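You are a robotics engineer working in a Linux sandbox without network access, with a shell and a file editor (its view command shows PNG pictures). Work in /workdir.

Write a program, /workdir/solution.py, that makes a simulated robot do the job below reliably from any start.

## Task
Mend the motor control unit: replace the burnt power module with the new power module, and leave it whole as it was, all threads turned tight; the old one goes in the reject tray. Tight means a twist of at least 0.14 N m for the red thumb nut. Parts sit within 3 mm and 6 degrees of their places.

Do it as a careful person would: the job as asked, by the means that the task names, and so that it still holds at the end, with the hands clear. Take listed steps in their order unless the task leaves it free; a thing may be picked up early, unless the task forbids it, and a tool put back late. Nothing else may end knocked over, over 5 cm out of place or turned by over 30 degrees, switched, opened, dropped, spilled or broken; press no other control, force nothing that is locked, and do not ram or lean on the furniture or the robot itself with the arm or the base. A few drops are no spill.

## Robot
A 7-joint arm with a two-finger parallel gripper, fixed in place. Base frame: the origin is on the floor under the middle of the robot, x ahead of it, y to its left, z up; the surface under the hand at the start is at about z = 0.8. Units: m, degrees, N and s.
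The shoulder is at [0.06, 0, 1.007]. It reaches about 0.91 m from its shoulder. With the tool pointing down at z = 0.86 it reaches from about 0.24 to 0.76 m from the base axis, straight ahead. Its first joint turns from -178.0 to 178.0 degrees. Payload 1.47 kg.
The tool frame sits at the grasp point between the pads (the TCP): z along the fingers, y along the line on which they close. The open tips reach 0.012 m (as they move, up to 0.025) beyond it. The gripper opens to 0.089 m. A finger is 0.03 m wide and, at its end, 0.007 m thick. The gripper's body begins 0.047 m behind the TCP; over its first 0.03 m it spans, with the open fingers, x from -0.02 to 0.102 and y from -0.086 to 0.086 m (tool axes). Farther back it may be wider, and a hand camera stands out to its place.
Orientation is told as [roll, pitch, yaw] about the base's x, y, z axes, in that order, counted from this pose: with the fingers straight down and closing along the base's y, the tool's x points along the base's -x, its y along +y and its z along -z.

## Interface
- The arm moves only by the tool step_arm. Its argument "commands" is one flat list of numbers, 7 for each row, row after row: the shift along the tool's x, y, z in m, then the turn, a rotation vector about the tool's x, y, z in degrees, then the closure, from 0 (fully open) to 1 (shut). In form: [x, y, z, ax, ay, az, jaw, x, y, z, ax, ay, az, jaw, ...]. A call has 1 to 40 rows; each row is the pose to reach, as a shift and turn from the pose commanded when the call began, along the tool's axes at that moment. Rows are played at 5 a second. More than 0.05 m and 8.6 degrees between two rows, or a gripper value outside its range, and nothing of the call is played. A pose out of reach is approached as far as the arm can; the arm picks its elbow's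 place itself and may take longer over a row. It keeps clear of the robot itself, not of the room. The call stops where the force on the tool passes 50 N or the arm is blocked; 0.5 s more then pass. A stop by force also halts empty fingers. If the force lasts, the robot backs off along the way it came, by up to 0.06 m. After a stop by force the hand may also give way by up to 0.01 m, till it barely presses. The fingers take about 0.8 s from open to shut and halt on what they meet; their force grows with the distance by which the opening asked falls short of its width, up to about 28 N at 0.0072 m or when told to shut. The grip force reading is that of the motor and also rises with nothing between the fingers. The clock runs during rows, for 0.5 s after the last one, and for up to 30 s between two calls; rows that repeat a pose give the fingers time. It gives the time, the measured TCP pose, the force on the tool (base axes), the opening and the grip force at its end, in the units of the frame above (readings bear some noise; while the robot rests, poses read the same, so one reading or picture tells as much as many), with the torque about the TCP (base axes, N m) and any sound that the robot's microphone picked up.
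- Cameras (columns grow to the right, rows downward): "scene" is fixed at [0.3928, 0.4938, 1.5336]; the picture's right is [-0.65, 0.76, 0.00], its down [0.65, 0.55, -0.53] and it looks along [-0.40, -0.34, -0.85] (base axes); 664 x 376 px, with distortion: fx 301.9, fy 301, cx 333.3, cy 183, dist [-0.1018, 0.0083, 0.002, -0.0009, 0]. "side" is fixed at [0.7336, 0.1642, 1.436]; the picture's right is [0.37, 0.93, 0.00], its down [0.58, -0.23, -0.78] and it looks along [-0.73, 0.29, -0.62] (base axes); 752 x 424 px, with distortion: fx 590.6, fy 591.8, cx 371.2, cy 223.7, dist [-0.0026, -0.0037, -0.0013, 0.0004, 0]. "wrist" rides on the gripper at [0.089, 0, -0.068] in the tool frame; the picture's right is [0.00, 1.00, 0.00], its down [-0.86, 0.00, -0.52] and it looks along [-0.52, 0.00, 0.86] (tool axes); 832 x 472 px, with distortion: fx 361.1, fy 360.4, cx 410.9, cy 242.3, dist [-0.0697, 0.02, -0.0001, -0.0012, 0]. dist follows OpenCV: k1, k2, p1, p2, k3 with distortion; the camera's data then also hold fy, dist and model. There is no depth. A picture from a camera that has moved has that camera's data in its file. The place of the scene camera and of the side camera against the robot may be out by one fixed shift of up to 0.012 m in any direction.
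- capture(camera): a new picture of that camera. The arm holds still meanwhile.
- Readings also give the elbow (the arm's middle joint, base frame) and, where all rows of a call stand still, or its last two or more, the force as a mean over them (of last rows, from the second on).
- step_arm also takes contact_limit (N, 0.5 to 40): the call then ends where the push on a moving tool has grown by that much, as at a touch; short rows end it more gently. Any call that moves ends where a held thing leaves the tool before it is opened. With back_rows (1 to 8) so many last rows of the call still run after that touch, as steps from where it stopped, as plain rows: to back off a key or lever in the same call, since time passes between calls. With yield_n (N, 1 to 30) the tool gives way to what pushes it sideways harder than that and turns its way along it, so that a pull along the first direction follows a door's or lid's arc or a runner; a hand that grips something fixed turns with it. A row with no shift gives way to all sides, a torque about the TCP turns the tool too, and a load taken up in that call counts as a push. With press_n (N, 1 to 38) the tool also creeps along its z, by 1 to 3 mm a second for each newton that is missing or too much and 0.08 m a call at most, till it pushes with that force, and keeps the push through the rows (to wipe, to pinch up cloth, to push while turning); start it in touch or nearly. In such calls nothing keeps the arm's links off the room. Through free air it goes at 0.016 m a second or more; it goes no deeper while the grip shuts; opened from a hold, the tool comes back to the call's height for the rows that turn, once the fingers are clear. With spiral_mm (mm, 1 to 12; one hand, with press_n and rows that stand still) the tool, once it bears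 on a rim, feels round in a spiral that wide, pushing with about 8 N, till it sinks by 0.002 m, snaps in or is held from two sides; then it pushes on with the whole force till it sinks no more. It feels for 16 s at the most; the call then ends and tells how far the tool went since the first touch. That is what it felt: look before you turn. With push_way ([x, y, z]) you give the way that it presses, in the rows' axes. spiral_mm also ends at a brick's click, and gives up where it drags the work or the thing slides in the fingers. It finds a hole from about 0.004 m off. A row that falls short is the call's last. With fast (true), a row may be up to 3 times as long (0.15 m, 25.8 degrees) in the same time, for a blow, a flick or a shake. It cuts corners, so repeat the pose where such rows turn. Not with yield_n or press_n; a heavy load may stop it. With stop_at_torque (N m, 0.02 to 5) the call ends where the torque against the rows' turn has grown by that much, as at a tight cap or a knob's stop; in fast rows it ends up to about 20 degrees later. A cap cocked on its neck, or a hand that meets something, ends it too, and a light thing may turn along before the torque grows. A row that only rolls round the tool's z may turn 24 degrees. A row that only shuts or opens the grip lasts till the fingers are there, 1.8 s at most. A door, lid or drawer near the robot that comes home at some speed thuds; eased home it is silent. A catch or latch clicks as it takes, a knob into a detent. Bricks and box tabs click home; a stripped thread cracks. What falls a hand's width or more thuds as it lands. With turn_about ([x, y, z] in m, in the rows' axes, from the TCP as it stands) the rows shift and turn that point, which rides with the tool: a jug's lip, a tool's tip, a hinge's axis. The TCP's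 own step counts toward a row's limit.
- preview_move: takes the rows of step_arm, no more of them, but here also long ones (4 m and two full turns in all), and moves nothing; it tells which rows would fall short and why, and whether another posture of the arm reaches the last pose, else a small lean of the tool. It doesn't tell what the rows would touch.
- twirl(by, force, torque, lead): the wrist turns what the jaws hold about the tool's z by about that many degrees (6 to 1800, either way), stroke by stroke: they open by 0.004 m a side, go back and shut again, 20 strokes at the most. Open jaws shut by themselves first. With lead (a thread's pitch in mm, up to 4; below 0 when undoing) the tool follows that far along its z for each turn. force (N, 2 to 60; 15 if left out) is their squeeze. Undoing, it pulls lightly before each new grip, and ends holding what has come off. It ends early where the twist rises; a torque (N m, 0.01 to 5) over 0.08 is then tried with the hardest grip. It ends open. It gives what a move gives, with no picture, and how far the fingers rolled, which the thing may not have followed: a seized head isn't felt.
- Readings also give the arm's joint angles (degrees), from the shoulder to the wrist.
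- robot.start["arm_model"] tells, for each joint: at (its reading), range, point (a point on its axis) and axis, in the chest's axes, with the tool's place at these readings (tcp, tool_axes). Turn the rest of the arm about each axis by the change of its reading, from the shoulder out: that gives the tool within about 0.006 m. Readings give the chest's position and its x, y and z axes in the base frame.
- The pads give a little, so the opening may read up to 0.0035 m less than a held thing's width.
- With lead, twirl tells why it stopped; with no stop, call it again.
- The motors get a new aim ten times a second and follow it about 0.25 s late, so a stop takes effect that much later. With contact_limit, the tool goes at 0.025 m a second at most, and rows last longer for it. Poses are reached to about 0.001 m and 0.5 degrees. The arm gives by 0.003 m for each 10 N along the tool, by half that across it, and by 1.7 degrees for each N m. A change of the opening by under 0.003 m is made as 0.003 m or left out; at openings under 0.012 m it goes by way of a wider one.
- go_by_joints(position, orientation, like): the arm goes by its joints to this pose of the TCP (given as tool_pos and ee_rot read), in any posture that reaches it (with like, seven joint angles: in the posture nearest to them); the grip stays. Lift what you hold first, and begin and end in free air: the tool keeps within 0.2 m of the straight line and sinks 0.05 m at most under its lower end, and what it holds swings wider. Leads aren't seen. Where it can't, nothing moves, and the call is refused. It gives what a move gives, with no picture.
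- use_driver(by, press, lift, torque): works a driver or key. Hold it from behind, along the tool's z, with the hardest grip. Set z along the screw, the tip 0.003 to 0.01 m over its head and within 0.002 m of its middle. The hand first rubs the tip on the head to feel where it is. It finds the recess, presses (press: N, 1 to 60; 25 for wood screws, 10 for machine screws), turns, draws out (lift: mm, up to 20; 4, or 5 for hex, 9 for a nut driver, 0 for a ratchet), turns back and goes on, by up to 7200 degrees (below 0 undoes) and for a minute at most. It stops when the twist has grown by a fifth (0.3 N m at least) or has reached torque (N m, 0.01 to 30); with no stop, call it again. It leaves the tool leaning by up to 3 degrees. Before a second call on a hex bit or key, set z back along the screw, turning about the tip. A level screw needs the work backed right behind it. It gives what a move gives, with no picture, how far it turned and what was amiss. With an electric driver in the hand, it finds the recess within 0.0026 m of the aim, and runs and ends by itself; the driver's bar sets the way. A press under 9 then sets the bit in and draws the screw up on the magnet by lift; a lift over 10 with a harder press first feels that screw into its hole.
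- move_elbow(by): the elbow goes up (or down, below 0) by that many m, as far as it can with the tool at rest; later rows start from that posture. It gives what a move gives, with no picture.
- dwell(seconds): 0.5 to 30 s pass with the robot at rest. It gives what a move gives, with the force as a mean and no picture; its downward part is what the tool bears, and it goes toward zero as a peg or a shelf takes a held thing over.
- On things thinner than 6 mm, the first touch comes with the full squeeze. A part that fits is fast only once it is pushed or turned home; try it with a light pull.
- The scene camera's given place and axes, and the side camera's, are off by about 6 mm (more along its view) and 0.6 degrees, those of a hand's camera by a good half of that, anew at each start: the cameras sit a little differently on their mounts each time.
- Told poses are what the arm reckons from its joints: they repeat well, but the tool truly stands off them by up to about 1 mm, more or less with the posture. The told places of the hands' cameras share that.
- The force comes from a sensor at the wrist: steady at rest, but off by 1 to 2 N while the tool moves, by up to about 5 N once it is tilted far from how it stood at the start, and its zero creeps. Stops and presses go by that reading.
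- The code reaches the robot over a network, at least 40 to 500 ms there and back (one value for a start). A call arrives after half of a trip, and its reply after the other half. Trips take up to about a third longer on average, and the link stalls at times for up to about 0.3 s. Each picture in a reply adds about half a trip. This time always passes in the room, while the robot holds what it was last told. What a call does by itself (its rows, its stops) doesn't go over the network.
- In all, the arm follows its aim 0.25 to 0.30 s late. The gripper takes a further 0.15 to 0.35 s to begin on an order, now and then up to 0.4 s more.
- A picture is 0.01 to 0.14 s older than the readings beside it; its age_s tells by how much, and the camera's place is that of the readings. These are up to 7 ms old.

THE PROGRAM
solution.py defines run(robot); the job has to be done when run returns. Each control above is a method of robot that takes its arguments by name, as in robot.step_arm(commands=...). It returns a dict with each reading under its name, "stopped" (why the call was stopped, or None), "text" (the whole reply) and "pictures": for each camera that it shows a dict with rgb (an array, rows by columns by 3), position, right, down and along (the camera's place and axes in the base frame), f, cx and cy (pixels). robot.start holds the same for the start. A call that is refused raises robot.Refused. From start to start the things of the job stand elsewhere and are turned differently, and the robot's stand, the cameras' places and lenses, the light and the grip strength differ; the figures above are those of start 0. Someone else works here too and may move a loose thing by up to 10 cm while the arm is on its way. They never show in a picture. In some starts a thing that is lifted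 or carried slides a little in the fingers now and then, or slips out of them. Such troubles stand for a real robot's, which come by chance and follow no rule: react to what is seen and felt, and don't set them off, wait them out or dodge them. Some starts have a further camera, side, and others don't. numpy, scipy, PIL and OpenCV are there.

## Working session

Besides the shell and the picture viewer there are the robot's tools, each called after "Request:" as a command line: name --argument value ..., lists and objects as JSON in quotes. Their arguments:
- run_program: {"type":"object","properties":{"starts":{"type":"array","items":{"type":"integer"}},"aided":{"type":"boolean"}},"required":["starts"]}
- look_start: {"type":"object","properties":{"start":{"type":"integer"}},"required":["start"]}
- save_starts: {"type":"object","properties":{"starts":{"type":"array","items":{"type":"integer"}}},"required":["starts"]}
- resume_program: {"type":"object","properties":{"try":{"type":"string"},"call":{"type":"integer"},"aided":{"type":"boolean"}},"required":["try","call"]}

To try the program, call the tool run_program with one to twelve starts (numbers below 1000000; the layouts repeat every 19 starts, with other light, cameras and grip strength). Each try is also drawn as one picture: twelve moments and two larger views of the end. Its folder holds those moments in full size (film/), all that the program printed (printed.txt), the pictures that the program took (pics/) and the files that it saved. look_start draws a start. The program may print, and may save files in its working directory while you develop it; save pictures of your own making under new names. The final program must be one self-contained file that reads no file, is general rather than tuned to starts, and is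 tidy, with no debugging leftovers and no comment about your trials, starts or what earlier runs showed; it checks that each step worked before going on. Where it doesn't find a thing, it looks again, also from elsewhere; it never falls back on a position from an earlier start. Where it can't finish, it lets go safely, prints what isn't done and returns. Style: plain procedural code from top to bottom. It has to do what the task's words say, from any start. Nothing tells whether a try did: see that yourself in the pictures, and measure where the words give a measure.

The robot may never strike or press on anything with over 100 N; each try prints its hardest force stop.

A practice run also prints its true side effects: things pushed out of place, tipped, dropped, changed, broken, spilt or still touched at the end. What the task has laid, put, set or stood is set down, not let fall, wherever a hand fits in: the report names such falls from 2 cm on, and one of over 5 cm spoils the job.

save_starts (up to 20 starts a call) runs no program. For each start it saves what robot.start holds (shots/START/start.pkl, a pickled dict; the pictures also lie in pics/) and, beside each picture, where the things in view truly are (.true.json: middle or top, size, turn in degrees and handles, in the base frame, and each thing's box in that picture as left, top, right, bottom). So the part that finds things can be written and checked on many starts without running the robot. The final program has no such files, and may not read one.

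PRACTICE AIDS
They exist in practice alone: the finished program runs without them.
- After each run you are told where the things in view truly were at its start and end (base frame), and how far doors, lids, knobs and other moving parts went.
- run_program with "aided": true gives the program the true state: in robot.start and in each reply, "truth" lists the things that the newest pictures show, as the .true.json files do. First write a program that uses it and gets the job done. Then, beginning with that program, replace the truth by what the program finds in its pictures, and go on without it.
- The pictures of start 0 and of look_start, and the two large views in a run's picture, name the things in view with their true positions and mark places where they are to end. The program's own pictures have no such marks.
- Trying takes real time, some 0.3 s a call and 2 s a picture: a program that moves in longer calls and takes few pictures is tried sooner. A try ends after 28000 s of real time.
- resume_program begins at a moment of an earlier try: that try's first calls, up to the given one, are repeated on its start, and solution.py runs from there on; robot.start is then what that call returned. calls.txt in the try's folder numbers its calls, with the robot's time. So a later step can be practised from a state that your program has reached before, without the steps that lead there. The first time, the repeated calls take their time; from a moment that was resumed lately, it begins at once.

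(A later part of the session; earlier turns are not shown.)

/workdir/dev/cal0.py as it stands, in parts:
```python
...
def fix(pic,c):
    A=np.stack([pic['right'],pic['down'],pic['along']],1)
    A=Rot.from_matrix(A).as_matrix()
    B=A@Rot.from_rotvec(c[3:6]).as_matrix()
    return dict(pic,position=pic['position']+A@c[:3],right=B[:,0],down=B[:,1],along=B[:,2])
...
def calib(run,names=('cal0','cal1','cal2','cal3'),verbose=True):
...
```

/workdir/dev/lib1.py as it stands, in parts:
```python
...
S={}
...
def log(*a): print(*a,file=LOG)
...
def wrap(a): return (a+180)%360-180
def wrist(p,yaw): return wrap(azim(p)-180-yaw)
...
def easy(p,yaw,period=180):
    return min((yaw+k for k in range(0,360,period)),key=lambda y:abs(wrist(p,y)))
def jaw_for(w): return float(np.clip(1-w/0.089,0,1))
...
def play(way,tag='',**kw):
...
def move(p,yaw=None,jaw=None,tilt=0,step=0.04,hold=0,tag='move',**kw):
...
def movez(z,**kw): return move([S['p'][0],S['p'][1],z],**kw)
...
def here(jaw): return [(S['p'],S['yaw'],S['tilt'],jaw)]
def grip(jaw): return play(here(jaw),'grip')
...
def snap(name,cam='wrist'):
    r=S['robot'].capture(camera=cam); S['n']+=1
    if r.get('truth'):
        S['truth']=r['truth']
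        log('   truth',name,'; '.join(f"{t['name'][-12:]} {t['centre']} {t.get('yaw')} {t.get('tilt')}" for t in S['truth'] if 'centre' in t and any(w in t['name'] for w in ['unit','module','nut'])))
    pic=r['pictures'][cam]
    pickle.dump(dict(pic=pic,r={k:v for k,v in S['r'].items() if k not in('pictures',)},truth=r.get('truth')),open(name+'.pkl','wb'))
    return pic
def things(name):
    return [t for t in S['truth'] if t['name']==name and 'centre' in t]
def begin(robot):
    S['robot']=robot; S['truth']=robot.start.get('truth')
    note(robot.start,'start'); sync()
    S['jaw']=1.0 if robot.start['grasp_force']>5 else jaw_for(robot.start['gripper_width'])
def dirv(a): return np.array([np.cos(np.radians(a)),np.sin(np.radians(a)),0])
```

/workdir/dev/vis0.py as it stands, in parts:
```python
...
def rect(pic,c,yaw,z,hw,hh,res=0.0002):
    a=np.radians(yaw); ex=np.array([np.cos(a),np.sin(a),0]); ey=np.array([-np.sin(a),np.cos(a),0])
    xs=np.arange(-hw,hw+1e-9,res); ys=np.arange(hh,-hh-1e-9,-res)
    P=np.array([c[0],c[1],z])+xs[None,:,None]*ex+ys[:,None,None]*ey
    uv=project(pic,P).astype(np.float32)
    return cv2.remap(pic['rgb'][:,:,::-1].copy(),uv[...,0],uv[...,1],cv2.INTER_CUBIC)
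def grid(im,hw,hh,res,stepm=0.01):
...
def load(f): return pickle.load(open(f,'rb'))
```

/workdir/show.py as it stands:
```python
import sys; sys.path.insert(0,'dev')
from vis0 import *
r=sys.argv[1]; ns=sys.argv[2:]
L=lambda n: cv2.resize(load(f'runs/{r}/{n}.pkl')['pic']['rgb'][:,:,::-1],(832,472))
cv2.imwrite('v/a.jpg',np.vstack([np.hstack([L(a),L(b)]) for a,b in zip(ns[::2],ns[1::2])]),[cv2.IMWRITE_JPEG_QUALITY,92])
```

View /workdir/v/a.jpg

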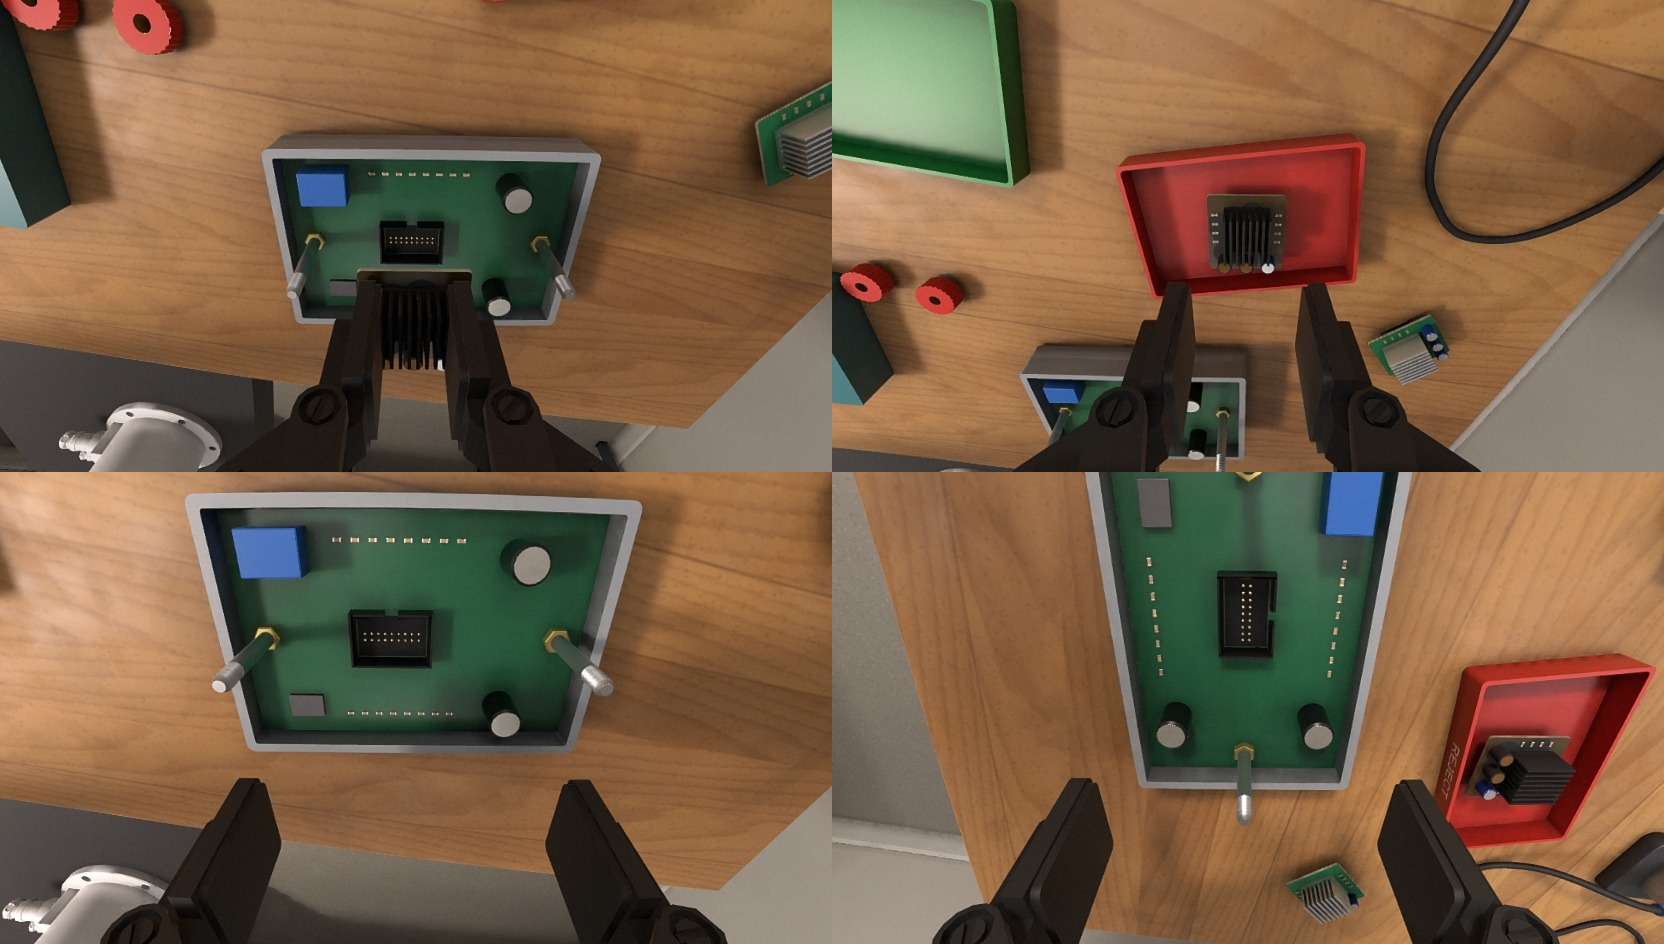

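```bash
cd /workdir; tail -2 runs/007_start2/calls.txt; cat > t.py <<'E'
import sys; sys.path.insert(0,'dev')
from cal0 import *
v=calib('006_start2')
def sharp(run,n,c,yaw,z,hw=0.075,hh=0.052,res=0.0002):
    return grid(rect(fix(load(f'runs/{run}/{n}.pkl')['pic'],v),c,yaw,z,hw,hh,res),hw,hh,res,0.01)
rows=[]
for z in (0.814,0.826):
    rows.append(np.hstack([sharp('007_start2',n,[0.2852,0.3622],10.3,z) for n in ('sock0','sock1')]))
cv2.imwrite('v/a.jpg',np.vstack(rows),[cv2.IMWRITE_JPEG_QUALITY,92])
E
python3 t.py
```

```text
129 235.9 s step_arm
130 236.0 s capture
006_start2 [(22, 0.82), (22, 0.81), (22, 0.83), (22, 0.85)] t [-0.42  0.77  0.62] r [ 0.08 -0.1  -0.19] pose [ 0.2859  0.3629 10.2433] [0.285, 0.362, 0.83] 11.0 rms 0.26
```

View /workdir/v/a.jpg

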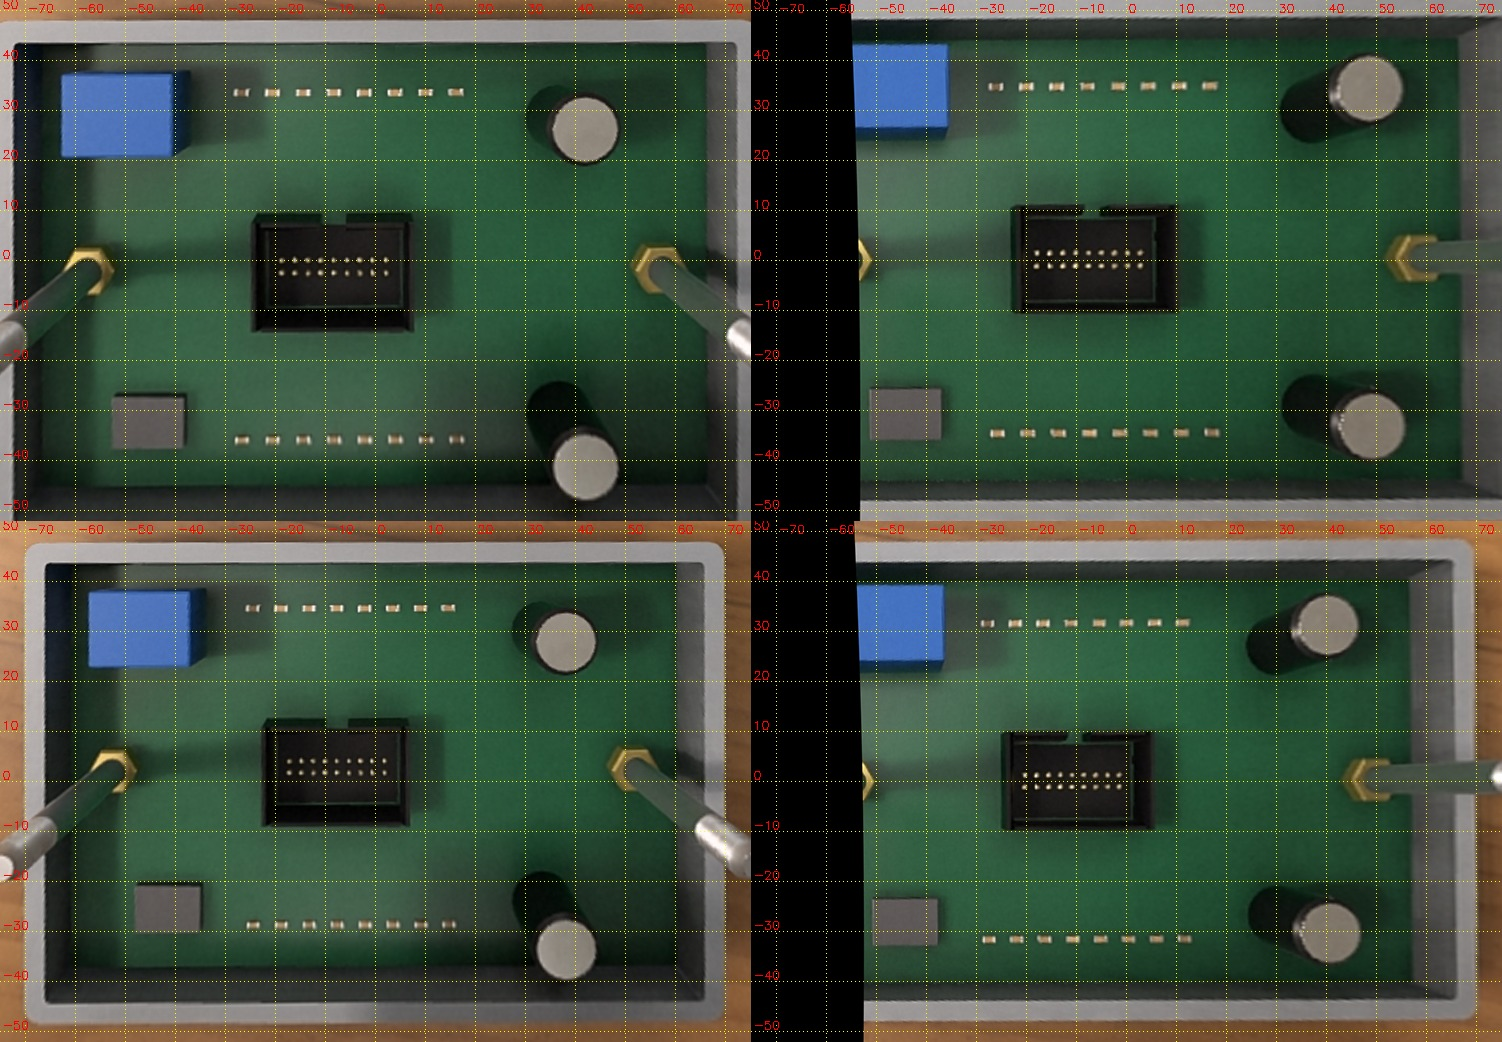

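```bash
cd /workdir; cat > dev/e7.py <<'E'
OPEN=jaw_for(0.030)
def run(robot):
    begin(robot)
    c=np.array([0.285,0.3618,0]); uy=10.5
    m=np.array([0.4462,0.4495,0]); my=136
    g=m+0.004*dirv(my+90)
    k=-90
    movez(0.91)
    move(g+[0,0,0.91],my+k+180*0 if abs(wrist(g,my+k))<150 else my-k,jaw=jaw_for(0.04)); k=wrap(S['yaw']-my); log('k',k); snap('m0')
    movez(0.87); snap('m1')
    movez(0.837,step=0.005,contact_limit=4); grip(1.0); snap('m2')
    movez(0.90,step=0.02); snap('m3')
    s=c-0.008*dirv(uy)+0.004*dirv(uy+90)
    move(s+[0,0,0.90],uy+k); snap('m4')
    movez(0.868); snap('m5')
    for i in range(16):
        r=movez(S['p'][2]-0.0015,hold=1,tag='push')
        if r['contact_force'][2]>25: break
    snap('m6')
    movez(S['r']['tool_pos'][2])
    grip(jaw_for(0.036)); movez(0.90); snap('m7')
    cv=np.array(things('control unit cover')[0]['centre']) if things('control unit cover') else np.array([0.025,0.383,0]); cv[2]=0
    move(cv+[0,0,0.90],easy(cv,0),jaw=jaw_for(0.03)); snap('c0')
    movez(0.853,step=0.01); grip(1.0); movez(0.93,step=0.02); snap('c1')
    move(c+[0,0,0.93],S['yaw']+uy); snap('c2')
    movez(0.915); snap('c3')
    r=movez(0.876,step=0.003,contact_limit=4); snap('c4')
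E
cat dev/lib1.py dev/e7.py > solution.py
```

```text
(no output)
```

Request:
resume_program --try "runs/007_start2" --call 130 --aided true

```text
start 2: the program ran to its end; ended at 292 s after 47 calls; force stops 0; side effects: cb cover is still touched; picture: runs/008_start2/film.png
truly, at the start (base frame, m): motor control unit middle [0.285, 0.362, 0.83], turned 11.0 degrees; control unit cover middle [0.285, 0.362, 0.847], turned 11.0 degrees; power module middle [0.446, 0.449, 0.812], turned 136.0 degrees; red thumb nut middle [0.231, 0.352, 0.858], turned 11.0 degrees; red thumb nut middle [0.339, 0.373, 0.858], turned 11.0 degrees; reject tray top [0.325, 0.516, 0.802], turned 17.0 degrees; tested parts tray middle [0.16, 0.555, 0.808], turned 0.0 degrees; parts scale tare button middle [0.027, 0.563, 0.819], slid to -0.0 (shut 0.0, open 0.002); reject tray middle [0.325, 0.516, 0.808], turned 17.0 degrees; flux pen middle [0.221, 0.625, 0.806], turned -90.0 degrees; parts scale middle [-0.015, 0.625, 0.809], turned 0.0 degrees
truly, at the end (base frame, m): motor control unit middle [0.284, 0.362, 0.83], turned 11.0 degrees; control unit cover middle [0.284, 0.362, 0.855], turned 10.0 degrees; power module middle [0.379, 0.437, 0.812], turned 135.0 degrees; red thumb nut middle [0.156, 0.432, 0.806], turned -107.0 degrees; red thumb nut middle [0.114, 0.433, 0.806], turned -108.0 degrees; burnt power module middle [0.326, 0.512, 0.814], turned 11.0 degrees; reject tray top [0.325, 0.516, 0.802], turned 17.0 degrees; reject tray middle [0.325, 0.516, 0.808], turned 17.0 degrees; tested parts tray middle [0.16, 0.555, 0.808], turned 0.0 degrees; flux pen middle [0.221, 0.625, 0.806], turned -90.0 degrees; parts scale tare button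 middle [0.027, 0.563, 0.819], slid to -0.0 (shut 0.0, open 0.002); iron cord middle [0.472, 0.65, 0.808]; soldering iron middle [0.39, 0.723, 0.838], turned 0.0 degrees; soldering tile middle [0.22, 0.71, 0.803], turned 0.0 degrees; load switch board middle [0.22, 0.714, 0.808], turned 0.0 degrees; iron stand middle [0.39, 0.733, 0.824], turned 0.0 degrees
truly, parts that move: parts scale tare button slides from 0 (shut) to 2 (open) mm: -0 at the start, -0 to -0 on the way, -0 at the end
```

```bash
cd /workdir; cat > lg.sh <<'E'
sed -E 's/ed thumb nut [^;]*;//g; s/mean force[^]]*\]//; s/the force on the tool changed.*/CONTACT/' $1/log.txt | cut -c1-${2:-200}
E
bash lg.sh runs/008_start2; python3 show.py 008_start2 m1 m3 m5 m7 c3 c4
```

```text
[0] start 236.0 p [324.8, 369.6, 880.2] r [-0.1, 0.0, 11.2] F [-0.4, -0.3, -0.1] Tz 0.01 w 0.0887 0.1 j37 16.9 -135.7 taken
[1] move 236.9 p [324.3, 369.5, 910.1] r [0.0, 0.0, 11.1] F [-0.4, -0.8, 0.0] Tz 0.01 w 0.0887 0.0 j37 17.1 -136.3
[2] move 241.3 p [443.2, 446.7, 910.7] r [-0.2, 0.0, -134.2] F [-0.6, -0.4, 0.1] Tz 0.01 w 0.04 0.1 j37 0.4 3.6
k 90.0
   truth m0 control unit [0.284, 0.361, 0.83] 11.0 0; l unit cover [0.025, 0.383, 0.821] 0.0 0; power module [0.446, 0.449, 0.812] 136.0 0;   power module [0.326, 0.512, 0.814] 11.0 0
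[4] move 242.5 p [443.2, 446.5, 869.5] r [-0.2, -0.1, -134.1] F [-0.2, -0.1, 0.1] Tz 0.02 w 0.04 0.0 j37 0.7 3.5
   truth m1 control unit [0.284, 0.361, 0.83] 11.0 0; l unit cover [0.025, 0.383, 0.821] 0.0 0; power module [0.391, 0.439, 0.812] 135.0 0;   power module [0.326, 0.512, 0.814] 11.0 0
[6] move 244.6 p [443.2, 446.7, 837.1] r [-0.2, 0.0, -134.0] F [-0.6, -0.3, 0.3] Tz 0.02 w 0.04 0.1 j37 0.8 3.6
[7] grip 246.3 p [443.1, 446.6, 836.9] r [-0.2, 0.0, -134.0] F [-0.1, -0.4, 0.3] Tz 0.02 w 0.0 21.8 j37 0.8 3.5 
   truth m2 control unit [0.284, 0.361, 0.83] 11.0 0; l unit cover [0.025, 0.383, 0.821] 0.0 0; power module [0.379, 0.437, 0.812] 135.0 0;   power module [0.326, 0.512, 0.814] 11.0 0
[9] move 247.8 p [443.3, 446.2, 899.5] r [-0.2, 0.0, -134.0] F [-0.2, -0.1, 0.0] Tz 0.02 w 0.0 21.6 j37 1.2 3.6
   truth m3 control unit [0.284, 0.361, 0.83] 11.0 0; l unit cover [0.025, 0.383, 0.821] 0.0 0; power module [0.379, 0.437, 0.812] 135.0 0;   power module [0.326, 0.512, 0.814] 11.0 0
[11] move 252.0 p [275.7, 364.1, 899.7] r [0.1, 0.0, 100.2] F [-0.1, 0.2, 0.2] Tz 0.03 w 0.0 22.3 j37 -2.2 139.2
   truth m4 control unit [0.284, 0.361, 0.83] 11.0 0; l unit cover [0.025, 0.383, 0.821] 0.0 0; power module [0.379, 0.437, 0.812] 135.0 0;   power module [0.326, 0.512, 0.814] 11.0 0
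[13] move 253.0 p [276.6, 364.2, 867.8] r [0.2, 0.0, 100.4] F [-0.2, -0.4, 0.2] Tz 0.02 w 0.0 21.3 j37 -1.9 138.8
   truth m5 control unit [0.284, 0.361, 0.83] 11.0 0; l unit cover [0.025, 0.383, 0.821] 0.0 0; power module [0.379, 0.437, 0.812] 135.0 0;   power module [0.326, 0.512, 0.814] 11.0 0
[15] push 254.1 p [275.5, 364.9, 866.7] r [0.1, 0.0, 100.4] F [-0.4, -0.4, 0.2] Tz 0.02 w 0.0 21.8 j37 -1.8 138.9
[16] push 255.2 p [275.6, 364.7, 864.5] r [0.2, 0.0, 100.4] F [-0.5, 0.2, 0.3] Tz 0.02 w 0.0 21.7 j37 -1.8 138.9
[17] push 256.2 p [275.7, 364.7, 863.7] r [0.2, 0.0, 100.4] F [-0.4, -0.1, 0.3] Tz 0.02 w 0.0 22.2 j37 -1.8 138.9
[18] push 257.2 p [275.7, 364.8, 861.4] r [0.2, 0.0, 100.4] F [-0.3, -0.3, 0.2] Tz 0.02 w 0.0 22.2 j37 -1.8 138.8
[19] push 258.2 p [275.6, 364.8, 860.5] r [0.2, 0.0, 100.4] F [-0.2, -0.1, 0.1] Tz 0.02 w 0.0 21.7 j37 -1.8 138.8
[20] push 259.2 p [275.8, 364.9, 858.4] r [0.2, 0.0, 100.4] F [-0.1, 0.1, 0.2] Tz 0.02 w 0.0 22.0 j37 -1.8 138.8
[21] push 260.3 p [275.8, 364.8, 857.5] r [0.2, 0.0, 100.4] F [-0.5, 0.0, 0.3] Tz 0.02 w 0.0 22.1 j37 -1.8 138.8
[22] push 261.3 p [275.7, 364.8, 856.3] r [0.2, 0.0, 100.4] F [-0.3, 0.2, 0.1] Tz 0.02 w 0.0 22.2 j37 -1.7 138.8
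[23] push 262.3 p [275.5, 364.9, 854.2] r [0.2, 0.0, 100.4] F [-0.3, -0.3, 0.3] Tz 0.02 w 0.0 22.1 j37 -1.7 138.8
[24] push 263.4 p [275.7, 364.7, 853.3] r [0.2, 0.0, 100.4] F [-0.6, -0.1, 0.0] Tz 0.02 w 0.0 21.9 j37 -1.7 138.8
[25] push 264.4 p [275.6, 364.8, 851.2] r [0.2, 0.0, 100.4] F [-0.4, -0.4, 0.2] Tz 0.02 w 0.0 21.9 j37 -1.7 138.8
[26] push 265.4 p [275.8, 364.9, 850.1] r [0.2, 0.0, 100.4] F [-0.6, -0.2, 0.2] Tz 0.02 w 0.0 21.8 j37 -1.7 138.8
[27] push 266.4 p [275.8, 364.8, 848.1] r [0.2, 0.0, 100.4] F [-0.5, 0.1, 0.1] Tz 0.02 w 0.0 22.0 j37 -1.7 138.8
[28] push 267.4 p [275.9, 365.0, 847.7] r [0.1, 0.0, 100.4] F [0.0, 0.3, 1.2] Tz 0.02 w 0.0 22.1 j37 -1.7 138.8
[29] push 268.5 p [275.9, 365.0, 847.7] r [0.1, 0.0, 100.4] F [-1.0, -1.3, 4.5] Tz 0.01 w 0.0 21.8 j37 -1.6 138.8
[30] push 269.5 p [275.9, 365.0, 847.7] r [0.1, 0.0, 100.4] F [-2.4, -3.5, 9.2] Tz 0.0 w 0.0 21.6 j37 -1.6 138.9
   truth m6 control unit [0.284, 0.361, 0.83] 11.0 0; l unit cover [0.025, 0.383, 0.821] 0.0 0; power module [0.379, 0.437, 0.812] 135.0 0;   power module [0.326, 0.512, 0.814] 11.0 0
[32] move 270.4 p [275.9, 365.0, 847.7] r [0.2, 0.0, 100.4] F [-0.3, -0.1, 0.9] Tz 0.02 w 0.0 21.7 j37 -1.6 138.8
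[33] grip 271.9 p [275.8, 365.0, 847.5] r [0.2, 0.0, 100.4] F [-0.4, 0.0, -0.2] Tz 0.02 w 0.036 0.1 j37 -1.6 138.8 
[34] move 272.9 p [275.8, 364.0, 900.2] r [-0.1, -0.2, 100.3] F [-0.5, -0.5, -0.3] Tz 0.01 w 0.036 0.0 j37 -1.1 139.0
   truth m7 control unit [0.284, 0.361, 0.83] 11.0 0; l unit cover [0.025, 0.383, 0.821] 0.0 0; power module [0.379, 0.437, 0.812] 135.0 0;   power module [0.326, 0.512, 0.814] 11.0 0
[36] move 280.5 p [24.2, 384.0, 900.1] r [0.0, 0.0, -0.2] F [-0.7, -0.3, 0.3] Tz 0.02 w 0.03 0.0 j37 -3.8 -83.8
   truth c0 control unit [0.284, 0.361, 0.83] 11.0 0; l unit cover [0.025, 0.383, 0.821] 0.0 0; power module [0.379, 0.437, 0.812] 135.0 0;   power module [0.326, 0.512, 0.814] 11.0 0
[38] move 282.2 p [24.8, 383.6, 852.8] r [0.0, 0.0, -0.2] F [0.0, -0.2, 0.0] Tz 0.01 w 0.03 0.0 j37 -3.4 -84.2
[39] grip 283.7 p [24.8, 383.6, 852.9] r [-0.1, 0.0, -0.1] F [0.0, -0.5, 0.2] Tz 0.0 w 0.0127 27.9 j37 -3.4 -84.2 
[40] move 285.1 p [24.8, 383.0, 929.7] r [-0.1, 0.0, -0.1] F [-0.2, -0.3, -0.7] Tz 0.01 w 0.0127 28.1 j37 -6.3 -83.1
   truth c1 control unit [0.284, 0.361, 0.83] 11.0 0; l unit cover [0.024, 0.383, 0.898] 0.0 0; power module [0.379, 0.437, 0.812] 135.0 0;   power module [0.326, 0.512, 0.814] 11.0 0
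[42] move 288.1 p [283.4, 362.0, 929.4] r [0.3, -0.2, 10.2] F [-0.5, -0.3, -0.8] Tz 0.02 w 0.0127 28.2 j37 -29.9 -128.6
   truth c2 control unit [0.284, 0.361, 0.83] 11.0 0; l unit cover [0.283, 0.362, 0.898] 10.0 0; power module [0.379, 0.437, 0.812] 135.0 0;   power module [0.326, 0.512, 0.814] 11.0 0
[44] move 289.0 p [283.9, 362.4, 914.7] r [0.3, -0.2, 10.1] F [-0.6, -0.4, -0.6] Tz 0.01 w 0.0127 27.5 j37 -30.0 -129.2
   truth c3 control unit [0.284, 0.361, 0.83] 11.0 0; l unit cover [0.284, 0.362, 0.883] 10.0 0; power module [0.379, 0.437, 0.812] 135.0 0;   power module [0.326, 0.512, 0.814] 11.0 0
[46] move 292.2 p [284.6, 361.7, 886.4] r [0.3, -0.2, 10.2] F [-0.5, -0.7, -0.9] Tz 0.02 w 0.0127 28.2 j37 -29.9 -130.7 stopped in row 12: CONTACT
   truth c4 control unit [0.284, 0.362, 0.83] 11.0 0; l unit cover [0.284, 0.362, 0.855] 10.0 0; power module [0.379, 0.437, 0.812] 135.0 0;   power module [0.326, 0.512, 0.814] 11.0 0
```

View /workdir/v/a.jpg

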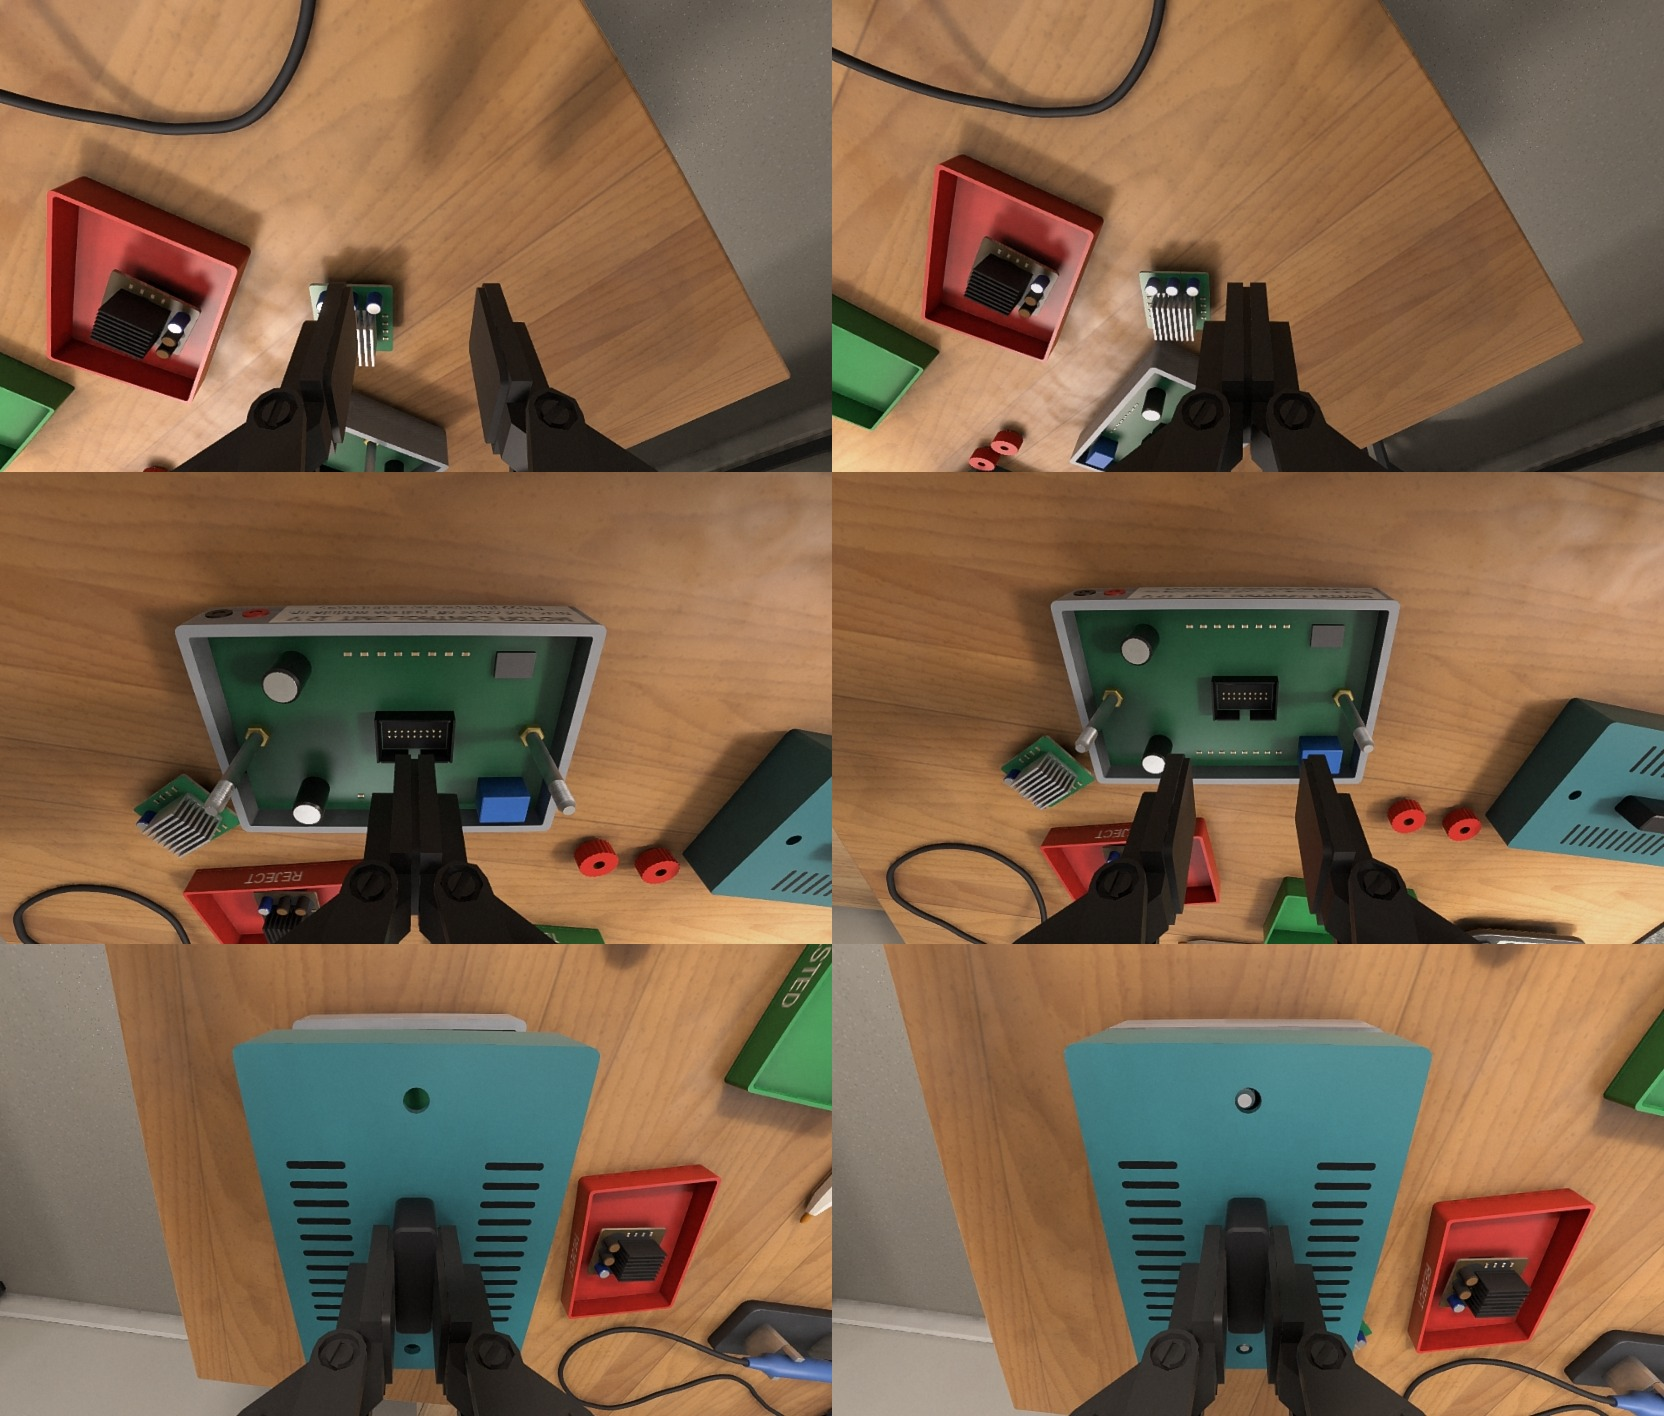

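```bash
cd /workdir; cat > dev/e8.py <<'E'
def run(robot):
    begin(robot)
    c=np.array([0.285,0.3618,0]); uy=10.5
    movez(0.91); snap('m')
    last=None
    for i in range(5):
        t=things('power module')[0]; m=np.array(t['centre']); m[2]=0; my=t['yaw']
        if last is not None and np.allclose(last,m): break
        last=m
        g=m+0.004*dirv(my+90)+[0.0005,0.0005,0]
        move(g+[0,0,S['p'][2]],my+90,jaw=jaw_for(0.036)); movez(0.875,hold=1); snap('m1')
    movez(0.837,step=0.005,contact_limit=4); grip(1.0); snap('m2')
    movez(0.90,step=0.02); snap('m3')
    s=c-0.008*dirv(uy)+0.004*dirv(uy+90)
    move(s+[0,0,0.90],uy+90); snap('m4')
    for dx,dy in [(3,0),(2,0),(1,0),(-1,0),(-2,0),(-3,0),(0,3),(0,2),(0,1),(0,-1),(0,-2),(0,-3),(0,0)]:
        q=s+0.001*dx*dirv(uy)+0.001*dy*dirv(uy+90)
        move(q+[0,0,0.867],tag='to')
        r=movez(0.85,step=0.002,contact_limit=3,tag=f'probe {dx} {dy}')
        d=np.array(r['tool_pos'])-s
        log('RES',dx,dy,round(d@dirv(uy)*1e3,1),round(d@dirv(uy+90)*1e3,1),r['tool_pos'][2])
        if dx or dy: movez(0.867,tag='to')
    snap('m5')
    for i in range(12):
        r=movez(S['p'][2]-0.001,hold=1,tag='push')
        if r['contact_force'][2]>25: break
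    snap('m6')
    movez(S['r']['tool_pos'][2])
    grip(jaw_for(0.036)); movez(0.90); snap('m7')
E
cat dev/lib1.py dev/e8.py > solution.py
```

```text
(no output)
```

Request:
resume_program --try "runs/007_start2" --call 130 --aided true

```text
start 2: the program ran to its end; ended at 319 s after 74 calls; force stops 0; side effects: none; picture: runs/009_start2/film.png
truly, at the start (base frame, m): motor control unit middle [0.285, 0.362, 0.83], turned 11.0 degrees; control unit cover middle [0.285, 0.362, 0.847], turned 11.0 degrees; power module middle [0.446, 0.449, 0.812], turned 136.0 degrees; red thumb nut middle [0.231, 0.352, 0.858], turned 11.0 degrees; red thumb nut middle [0.339, 0.373, 0.858], turned 11.0 degrees; reject tray top [0.325, 0.516, 0.802], turned 17.0 degrees; tested parts tray middle [0.16, 0.555, 0.808], turned 0.0 degrees; parts scale tare button middle [0.027, 0.563, 0.819], slid to -0.0 (shut 0.0, open 0.002); reject tray middle [0.325, 0.516, 0.808], turned 17.0 degrees; flux pen middle [0.221, 0.625, 0.806], turned -90.0 degrees; parts scale middle [-0.015, 0.625, 0.809], turned 0.0 degrees
truly, at the end (base frame, m): motor control unit middle [0.284, 0.362, 0.83], turned 11.0 degrees; control unit cover middle [0.025, 0.383, 0.821], turned 0.0 degrees; power module middle [0.276, 0.36, 0.83], turned 10.0 degrees; red thumb nut middle [0.156, 0.432, 0.806], turned -107.0 degrees; red thumb nut middle [0.114, 0.433, 0.806], turned -108.0 degrees; burnt power module middle [0.326, 0.512, 0.814], turned 11.0 degrees; reject tray top [0.325, 0.516, 0.802], turned 17.0 degrees; reject tray middle [0.325, 0.516, 0.808], turned 17.0 degrees; tested parts tray middle [0.16, 0.555, 0.808], turned 0.0 degrees; flux pen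 middle [0.221, 0.625, 0.806], turned -90.0 degrees; parts scale tare button middle [0.027, 0.563, 0.819], slid to -0.0 (shut 0.0, open 0.002); iron cord middle [0.472, 0.65, 0.808]; soldering tile middle [0.22, 0.71, 0.803], turned 0.0 degrees; soldering iron middle [0.39, 0.723, 0.838], turned 0.0 degrees; load switch board middle [0.22, 0.714, 0.808], turned 0.0 degrees; iron stand middle [0.39, 0.733, 0.824], turned 0.0 degrees
truly, parts that move: parts scale tare button slides from 0 (shut) to 2 (open) mm: -0 at the start, -0 to -0 on the way, -0 at the end
```

```bash
cd /workdir; bash lg.sh runs/009_start2 | grep -v "\] to\|probe" | sed -E 's/l unit cover [^;]*;//'; python3 show.py 009_start2 m1 m2 m4 m7
```

```text
[0] start 236.0 p [324.7, 369.7, 880.3] r [-0.1, 0.0, 11.2] F [-0.4, -0.3, -0.1] Tz 0.01 w 0.0887 0.0 j37 16.9 -135.7 taken
[1] move 236.9 p [324.3, 369.6, 910.2] r [0.0, 0.0, 11.1] F [-0.2, -0.8, 0.1] Tz 0.01 w 0.0887 0.0 j37 17.1 -136.3
   truth m control unit [0.284, 0.361, 0.83] 11.0 0;  power module [0.446, 0.449, 0.812] 136.0 0;   power module [0.326, 0.512, 0.814] 11.0 0
[3] move 241.5 p [443.5, 446.6, 910.4] r [-0.3, 0.0, -134.2] F [-0.4, -0.2, 0.4] Tz 0.02 w 0.0355 0.1 j37 0.4 3.5
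[4] move 242.5 p [443.1, 446.6, 874.6] r [-0.3, -0.1, -134.1] F [-0.3, -0.1, -0.2] Tz 0.01 w 0.0352 0.0 j37 0.7 3.4
   truth m1 control unit [0.284, 0.361, 0.83] 11.0 0;  power module [0.389, 0.439, 0.812] 135.0 0;   power module [0.326, 0.512, 0.814] 11.0 0
[6] move 243.8 p [386.8, 436.5, 875.3] r [-0.3, 0.0, -135.0] F [-0.4, -0.2, 0.4] Tz 0.02 w 0.0355 0.1 j37 1.9 8.4
[7] move 244.8 p [386.6, 436.1, 874.8] r [-0.3, -0.1, -135.0] F [-0.3, 0.0, 0.0] Tz 0.02 w 0.0355 0.1 j37 1.9 8.4 
   truth m1 control unit [0.284, 0.361, 0.83] 11.0 0;  power module [0.38, 0.437, 0.812] 139.0 0;   power module [0.326, 0.512, 0.814] 11.0 0
[9] move 245.9 p [377.1, 434.3, 874.4] r [-0.3, 0.0, -130.9] F [-0.3, -0.2, -0.2] Tz 0.02 w 0.0355 0.1 j37 2.7 5.2
[10] move 246.9 p [377.7, 434.3, 874.4] r [-0.3, 0.0, -131.0] F [-0.2, -0.2, -0.1] Tz 0.02 w 0.0355 0.1 j37 2.7 5.2 
   truth m1 control unit [0.284, 0.361, 0.83] 11.0 0;  power module [0.38, 0.437, 0.812] 139.0 0;   power module [0.326, 0.512, 0.814] 11.0 0
[12] move 249.3 p [377.1, 434.4, 836.6] r [-0.3, 0.0, -131.0] F [-0.4, 0.0, 0.0] Tz 0.02 w 0.0355 0.1 j37 2.8 5.4
[13] grip 250.7 p [377.1, 434.4, 836.5] r [-0.3, -0.1, -131.0] F [-0.5, -0.2, 0.1] Tz 0.02 w 0.022 27.8 j37 2.8 5.4 
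   truth m2 control unit [0.284, 0.361, 0.83] 11.0 0;  power module [0.379, 0.437, 0.812] 139.0 0;   power module [0.326, 0.512, 0.814] 11.0 0
[15] move 252.3 p [377.7, 434.4, 899.8] r [-0.3, -0.1, -131.0] F [0.0, -0.7, -0.3] Tz 0.01 w 0.022 27.8 j37 3.4 5.3
   truth m3 control unit [0.284, 0.361, 0.83] 11.0 0;  power module [0.38, 0.438, 0.876] 139.0 0;   power module [0.326, 0.512, 0.814] 11.0 0
[17] move 256.5 p [275.9, 363.8, 900.2] r [0.2, 0.1, 100.3] F [-0.5, 0.0, 0.1] Tz 0.02 w 0.022 28.1 j37 1.6 138.8
   truth m4 control unit [0.284, 0.361, 0.83] 11.0 0;  power module [0.276, 0.36, 0.876] 11.0 1;   power module [0.326, 0.512, 0.814] 11.0 0
RES 3 0 3.0 -0.1 0.8598
RES 2 0 1.7 0.1 0.8594
RES 1 0 0.9 0.4 0.8589
RES -1 0 -0.6 0.1 0.8538
RES -2 0 -2.5 -0.2 0.8591
RES -3 0 -2.6 -0.5 0.8592
RES 0 3 -0.3 3.5 0.8593
RES 0 2 0.0 2.5 0.8594
RES 0 1 -0.0 0.4 0.857
RES 0 -1 -0.2 -0.7 0.8574
RES 0 -2 0.1 -2.4 0.8591
RES 0 -3 -0.1 -3.2 0.8592
RES 0 0 0.4 0.4 0.8588
   truth m5 control unit [0.284, 0.362, 0.83] 11.0 0;  power module [0.277, 0.361, 0.835] 11.0 1;   power module [0.326, 0.512, 0.814] 11.0 0
[58] push 303.9 p [276.7, 364.7, 858.8] r [-0.1, -0.1, 100.4] F [-0.4, -0.8, 2.5] Tz 0.02 w 0.022 28.4 j37 4.3 138.9
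[59] push 304.9 p [276.7, 364.7, 858.8] r [-0.1, -0.1, 100.4] F [-0.8, -1.5, 4.4] Tz 0.02 w 0.022 27.9 j37 4.3 138.9
[60] push 306.0 p [276.8, 364.9, 858.8] r [-0.1, -0.1, 100.4] F [-1.3, -2.2, 6.5] Tz 0.02 w 0.022 27.8 j37 4.3 138.9
[61] push 307.0 p [276.8, 364.9, 858.8] r [-0.2, -0.2, 100.4] F [-0.5, -2.0, 7.7] Tz 0.02 w 0.022 27.6 j37 4.3 138.9
[62] push 308.0 p [276.8, 364.9, 858.8] r [-0.2, -0.3, 100.4] F [-1.1, -3.1, 9.7] Tz 0.02 w 0.022 28.1 j37 4.3 138.9
[63] push 309.0 p [276.8, 364.9, 858.8] r [-0.2, -0.3, 100.4] F [-1.5, -3.8, 11.8] Tz 0.03 w 0.022 27.5 j37 4.3 138.9
[64] push 310.0 p [276.8, 364.9, 858.8] r [-0.2, -0.3, 100.4] F [-2.3, -4.6, 14.0] Tz 0.03 w 0.022 27.8 j37 4.3 138.9
[65] push 311.1 p [276.8, 365.0, 858.8] r [-0.2, -0.3, 100.4] F [-2.6, -5.7, 16.2] Tz 0.03 w 0.022 28.1 j37 4.4 138.9
[66] push 312.1 p [276.9, 365.0, 858.8] r [-0.2, -0.3, 100.4] F [-3.3, -6.8, 18.1] Tz 0.03 w 0.022 28.3 j37 4.4 138.9
[67] push 313.1 p [276.9, 365.1, 858.8] r [-0.2, -0.3, 100.4] F [-3.8, -7.3, 20.1] Tz 0.04 w 0.022 27.8 j37 4.4 138.8
[68] push 314.1 p [277.2, 365.5, 858.8] r [-0.3, -0.3, 100.4] F [-4.5, -8.1, 22.2] Tz 0.01 w 0.022 28.1 j37 4.4 138.9
[69] push 315.1 p [277.2, 365.6, 858.8] r [-0.2, -0.2, 100.4] F [-4.8, -9.4, 24.0] Tz -0.01 w 0.022 27.3 j37 4.4 139.0
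   truth m6 control unit [0.284, 0.362, 0.83] 11.0 0;  power module [0.278, 0.362, 0.835] 10.0 0;   power module [0.326, 0.512, 0.814] 11.0 0
[71] move 316.1 p [276.2, 364.6, 858.1] r [0.2, 0.0, 100.4] F [-0.1, 0.1, -0.3] Tz 0.01 w 0.022 27.7 j37 4.5 138.8
[72] grip 317.3 p [276.3, 364.8, 858.3] r [0.2, 0.0, 100.4] F [-0.3, -0.2, -0.1] Tz 0.02 w 0.036 0.1 j37 4.5 138.8 
[73] move 318.3 p [275.9, 364.4, 900.3] r [0.2, 0.0, 100.4] F [-0.3, -0.1, 0.2] Tz 0.01 w 0.036 0.1 j37 4.8 138.5
   truth m7 control unit [0.284, 0.362, 0.83] 11.0 0;  power module [0.276, 0.36, 0.83] 10.0 0;   power module [0.326, 0.512, 0.814] 11.0 0
```

View /workdir/v/a.jpg

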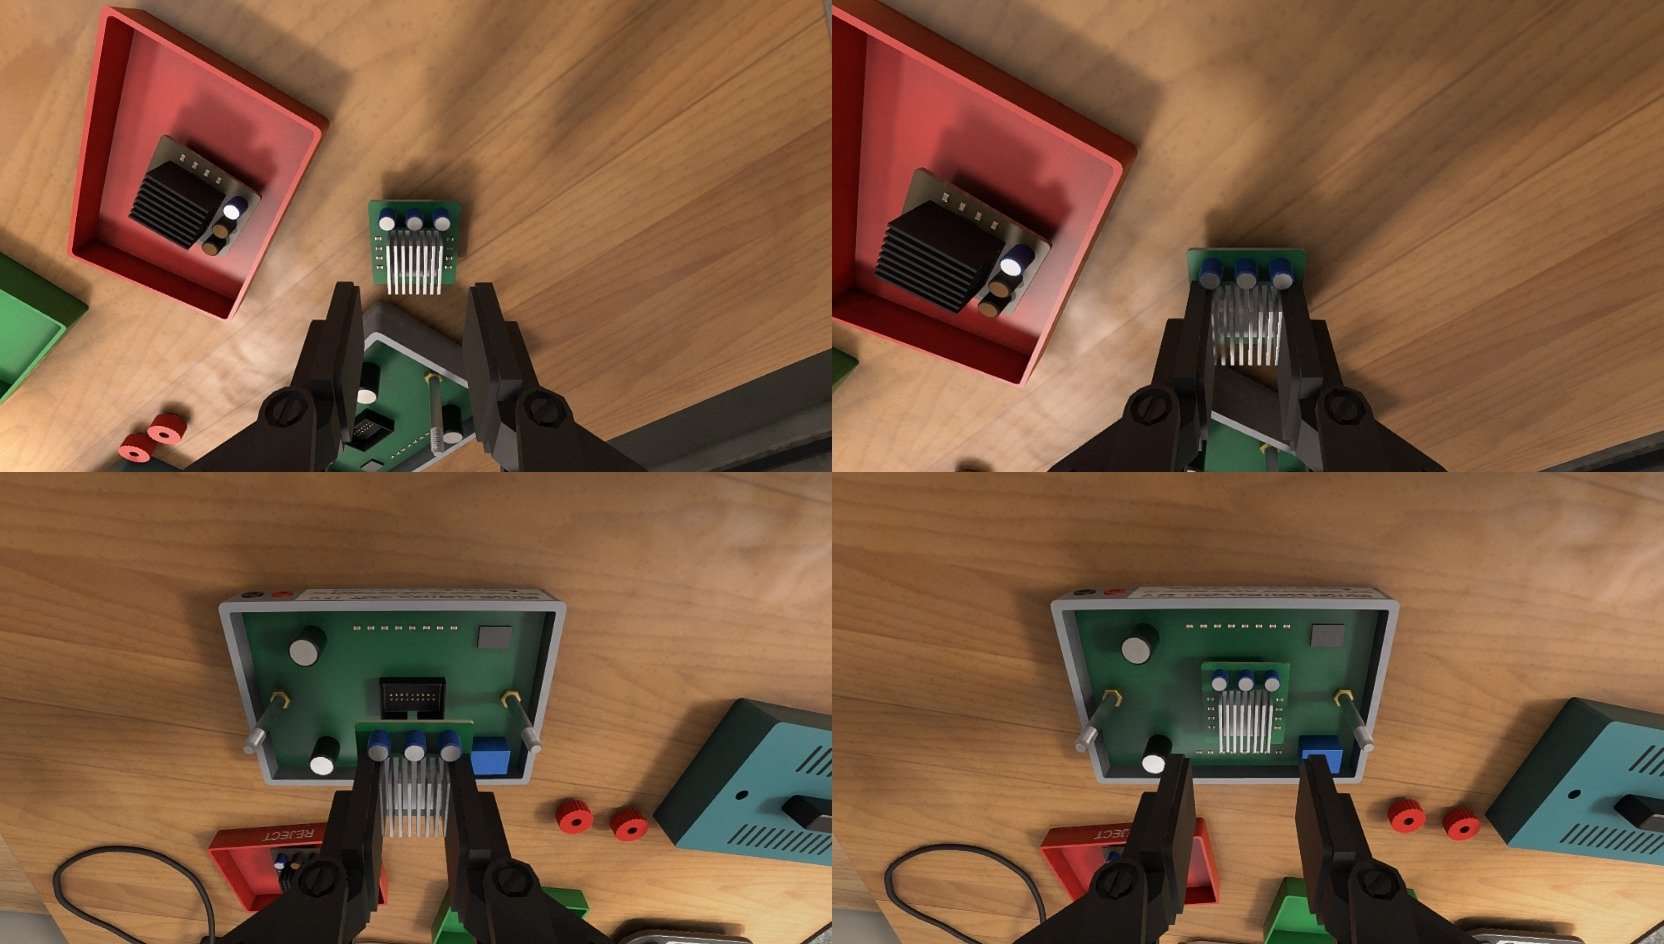

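```bash
cd /workdir; cat > dev/e9.py <<'E'
def run(robot):
    begin(robot)
    c=np.array([0.285,0.3618,0]); uy=10.5
    p0=S['p'].copy()
    for ax in range(2):
        out=[]
        for k in list(range(1,13))+list(range(11,-1,-1)):
            q=p0.copy(); q[ax]+=0.0002*k
            r=move(q,tag='tiny'); out.append(np.round((np.array(r['tool_pos'])-p0)*1e3,1)[:2].tolist())
        log('AX',ax,out)
    s=c-0.009*dirv(uy)+0.004*dirv(uy+90)
    for dx,dy,kw in [(1.5,0.5,dict(press_n=8,yield_n=1)),(2,1.5,dict(press_n=25,spiral_mm=4)),(-2,-2,dict(press_n=10,spiral_mm=4)),(0,0,dict(press_n=25))]:
        q=s+0.001*dx*dirv(uy)+0.001*dy*dirv(uy+90)
        move(q+[0,0,0.867],uy+90,tag='to')
        r=movez(0.85,step=0.002,contact_limit=2,tag=f'probe {dx} {dy}')
        r=play(here(1.0)*15,str(kw),**kw)
        log('TEXT',r['text'].split('chest axes')[-1][50:])
        d=np.array(r['tool_pos'])-s
        log('RES',dx,dy,round(d@dirv(uy)*1e3,1),round(d@dirv(uy+90)*1e3,1),r['tool_pos'][2]); snap('x')
        movez(S['p'][2]+0.001,hold=1,tag='relax')
        movez(0.867,step=0.002,tag='up'); snap('y')
E
cat dev/lib1.py dev/e9.py > solution.py; grep -n "" runs/009_start2/calls.txt | sed -n 146,150p
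```

```text
146:146 252.4 s capture
147:147 256.5 s step_arm
148:148 256.6 s capture
149:149 257.5 s step_arm
150:150 259.4 s step_arm
```

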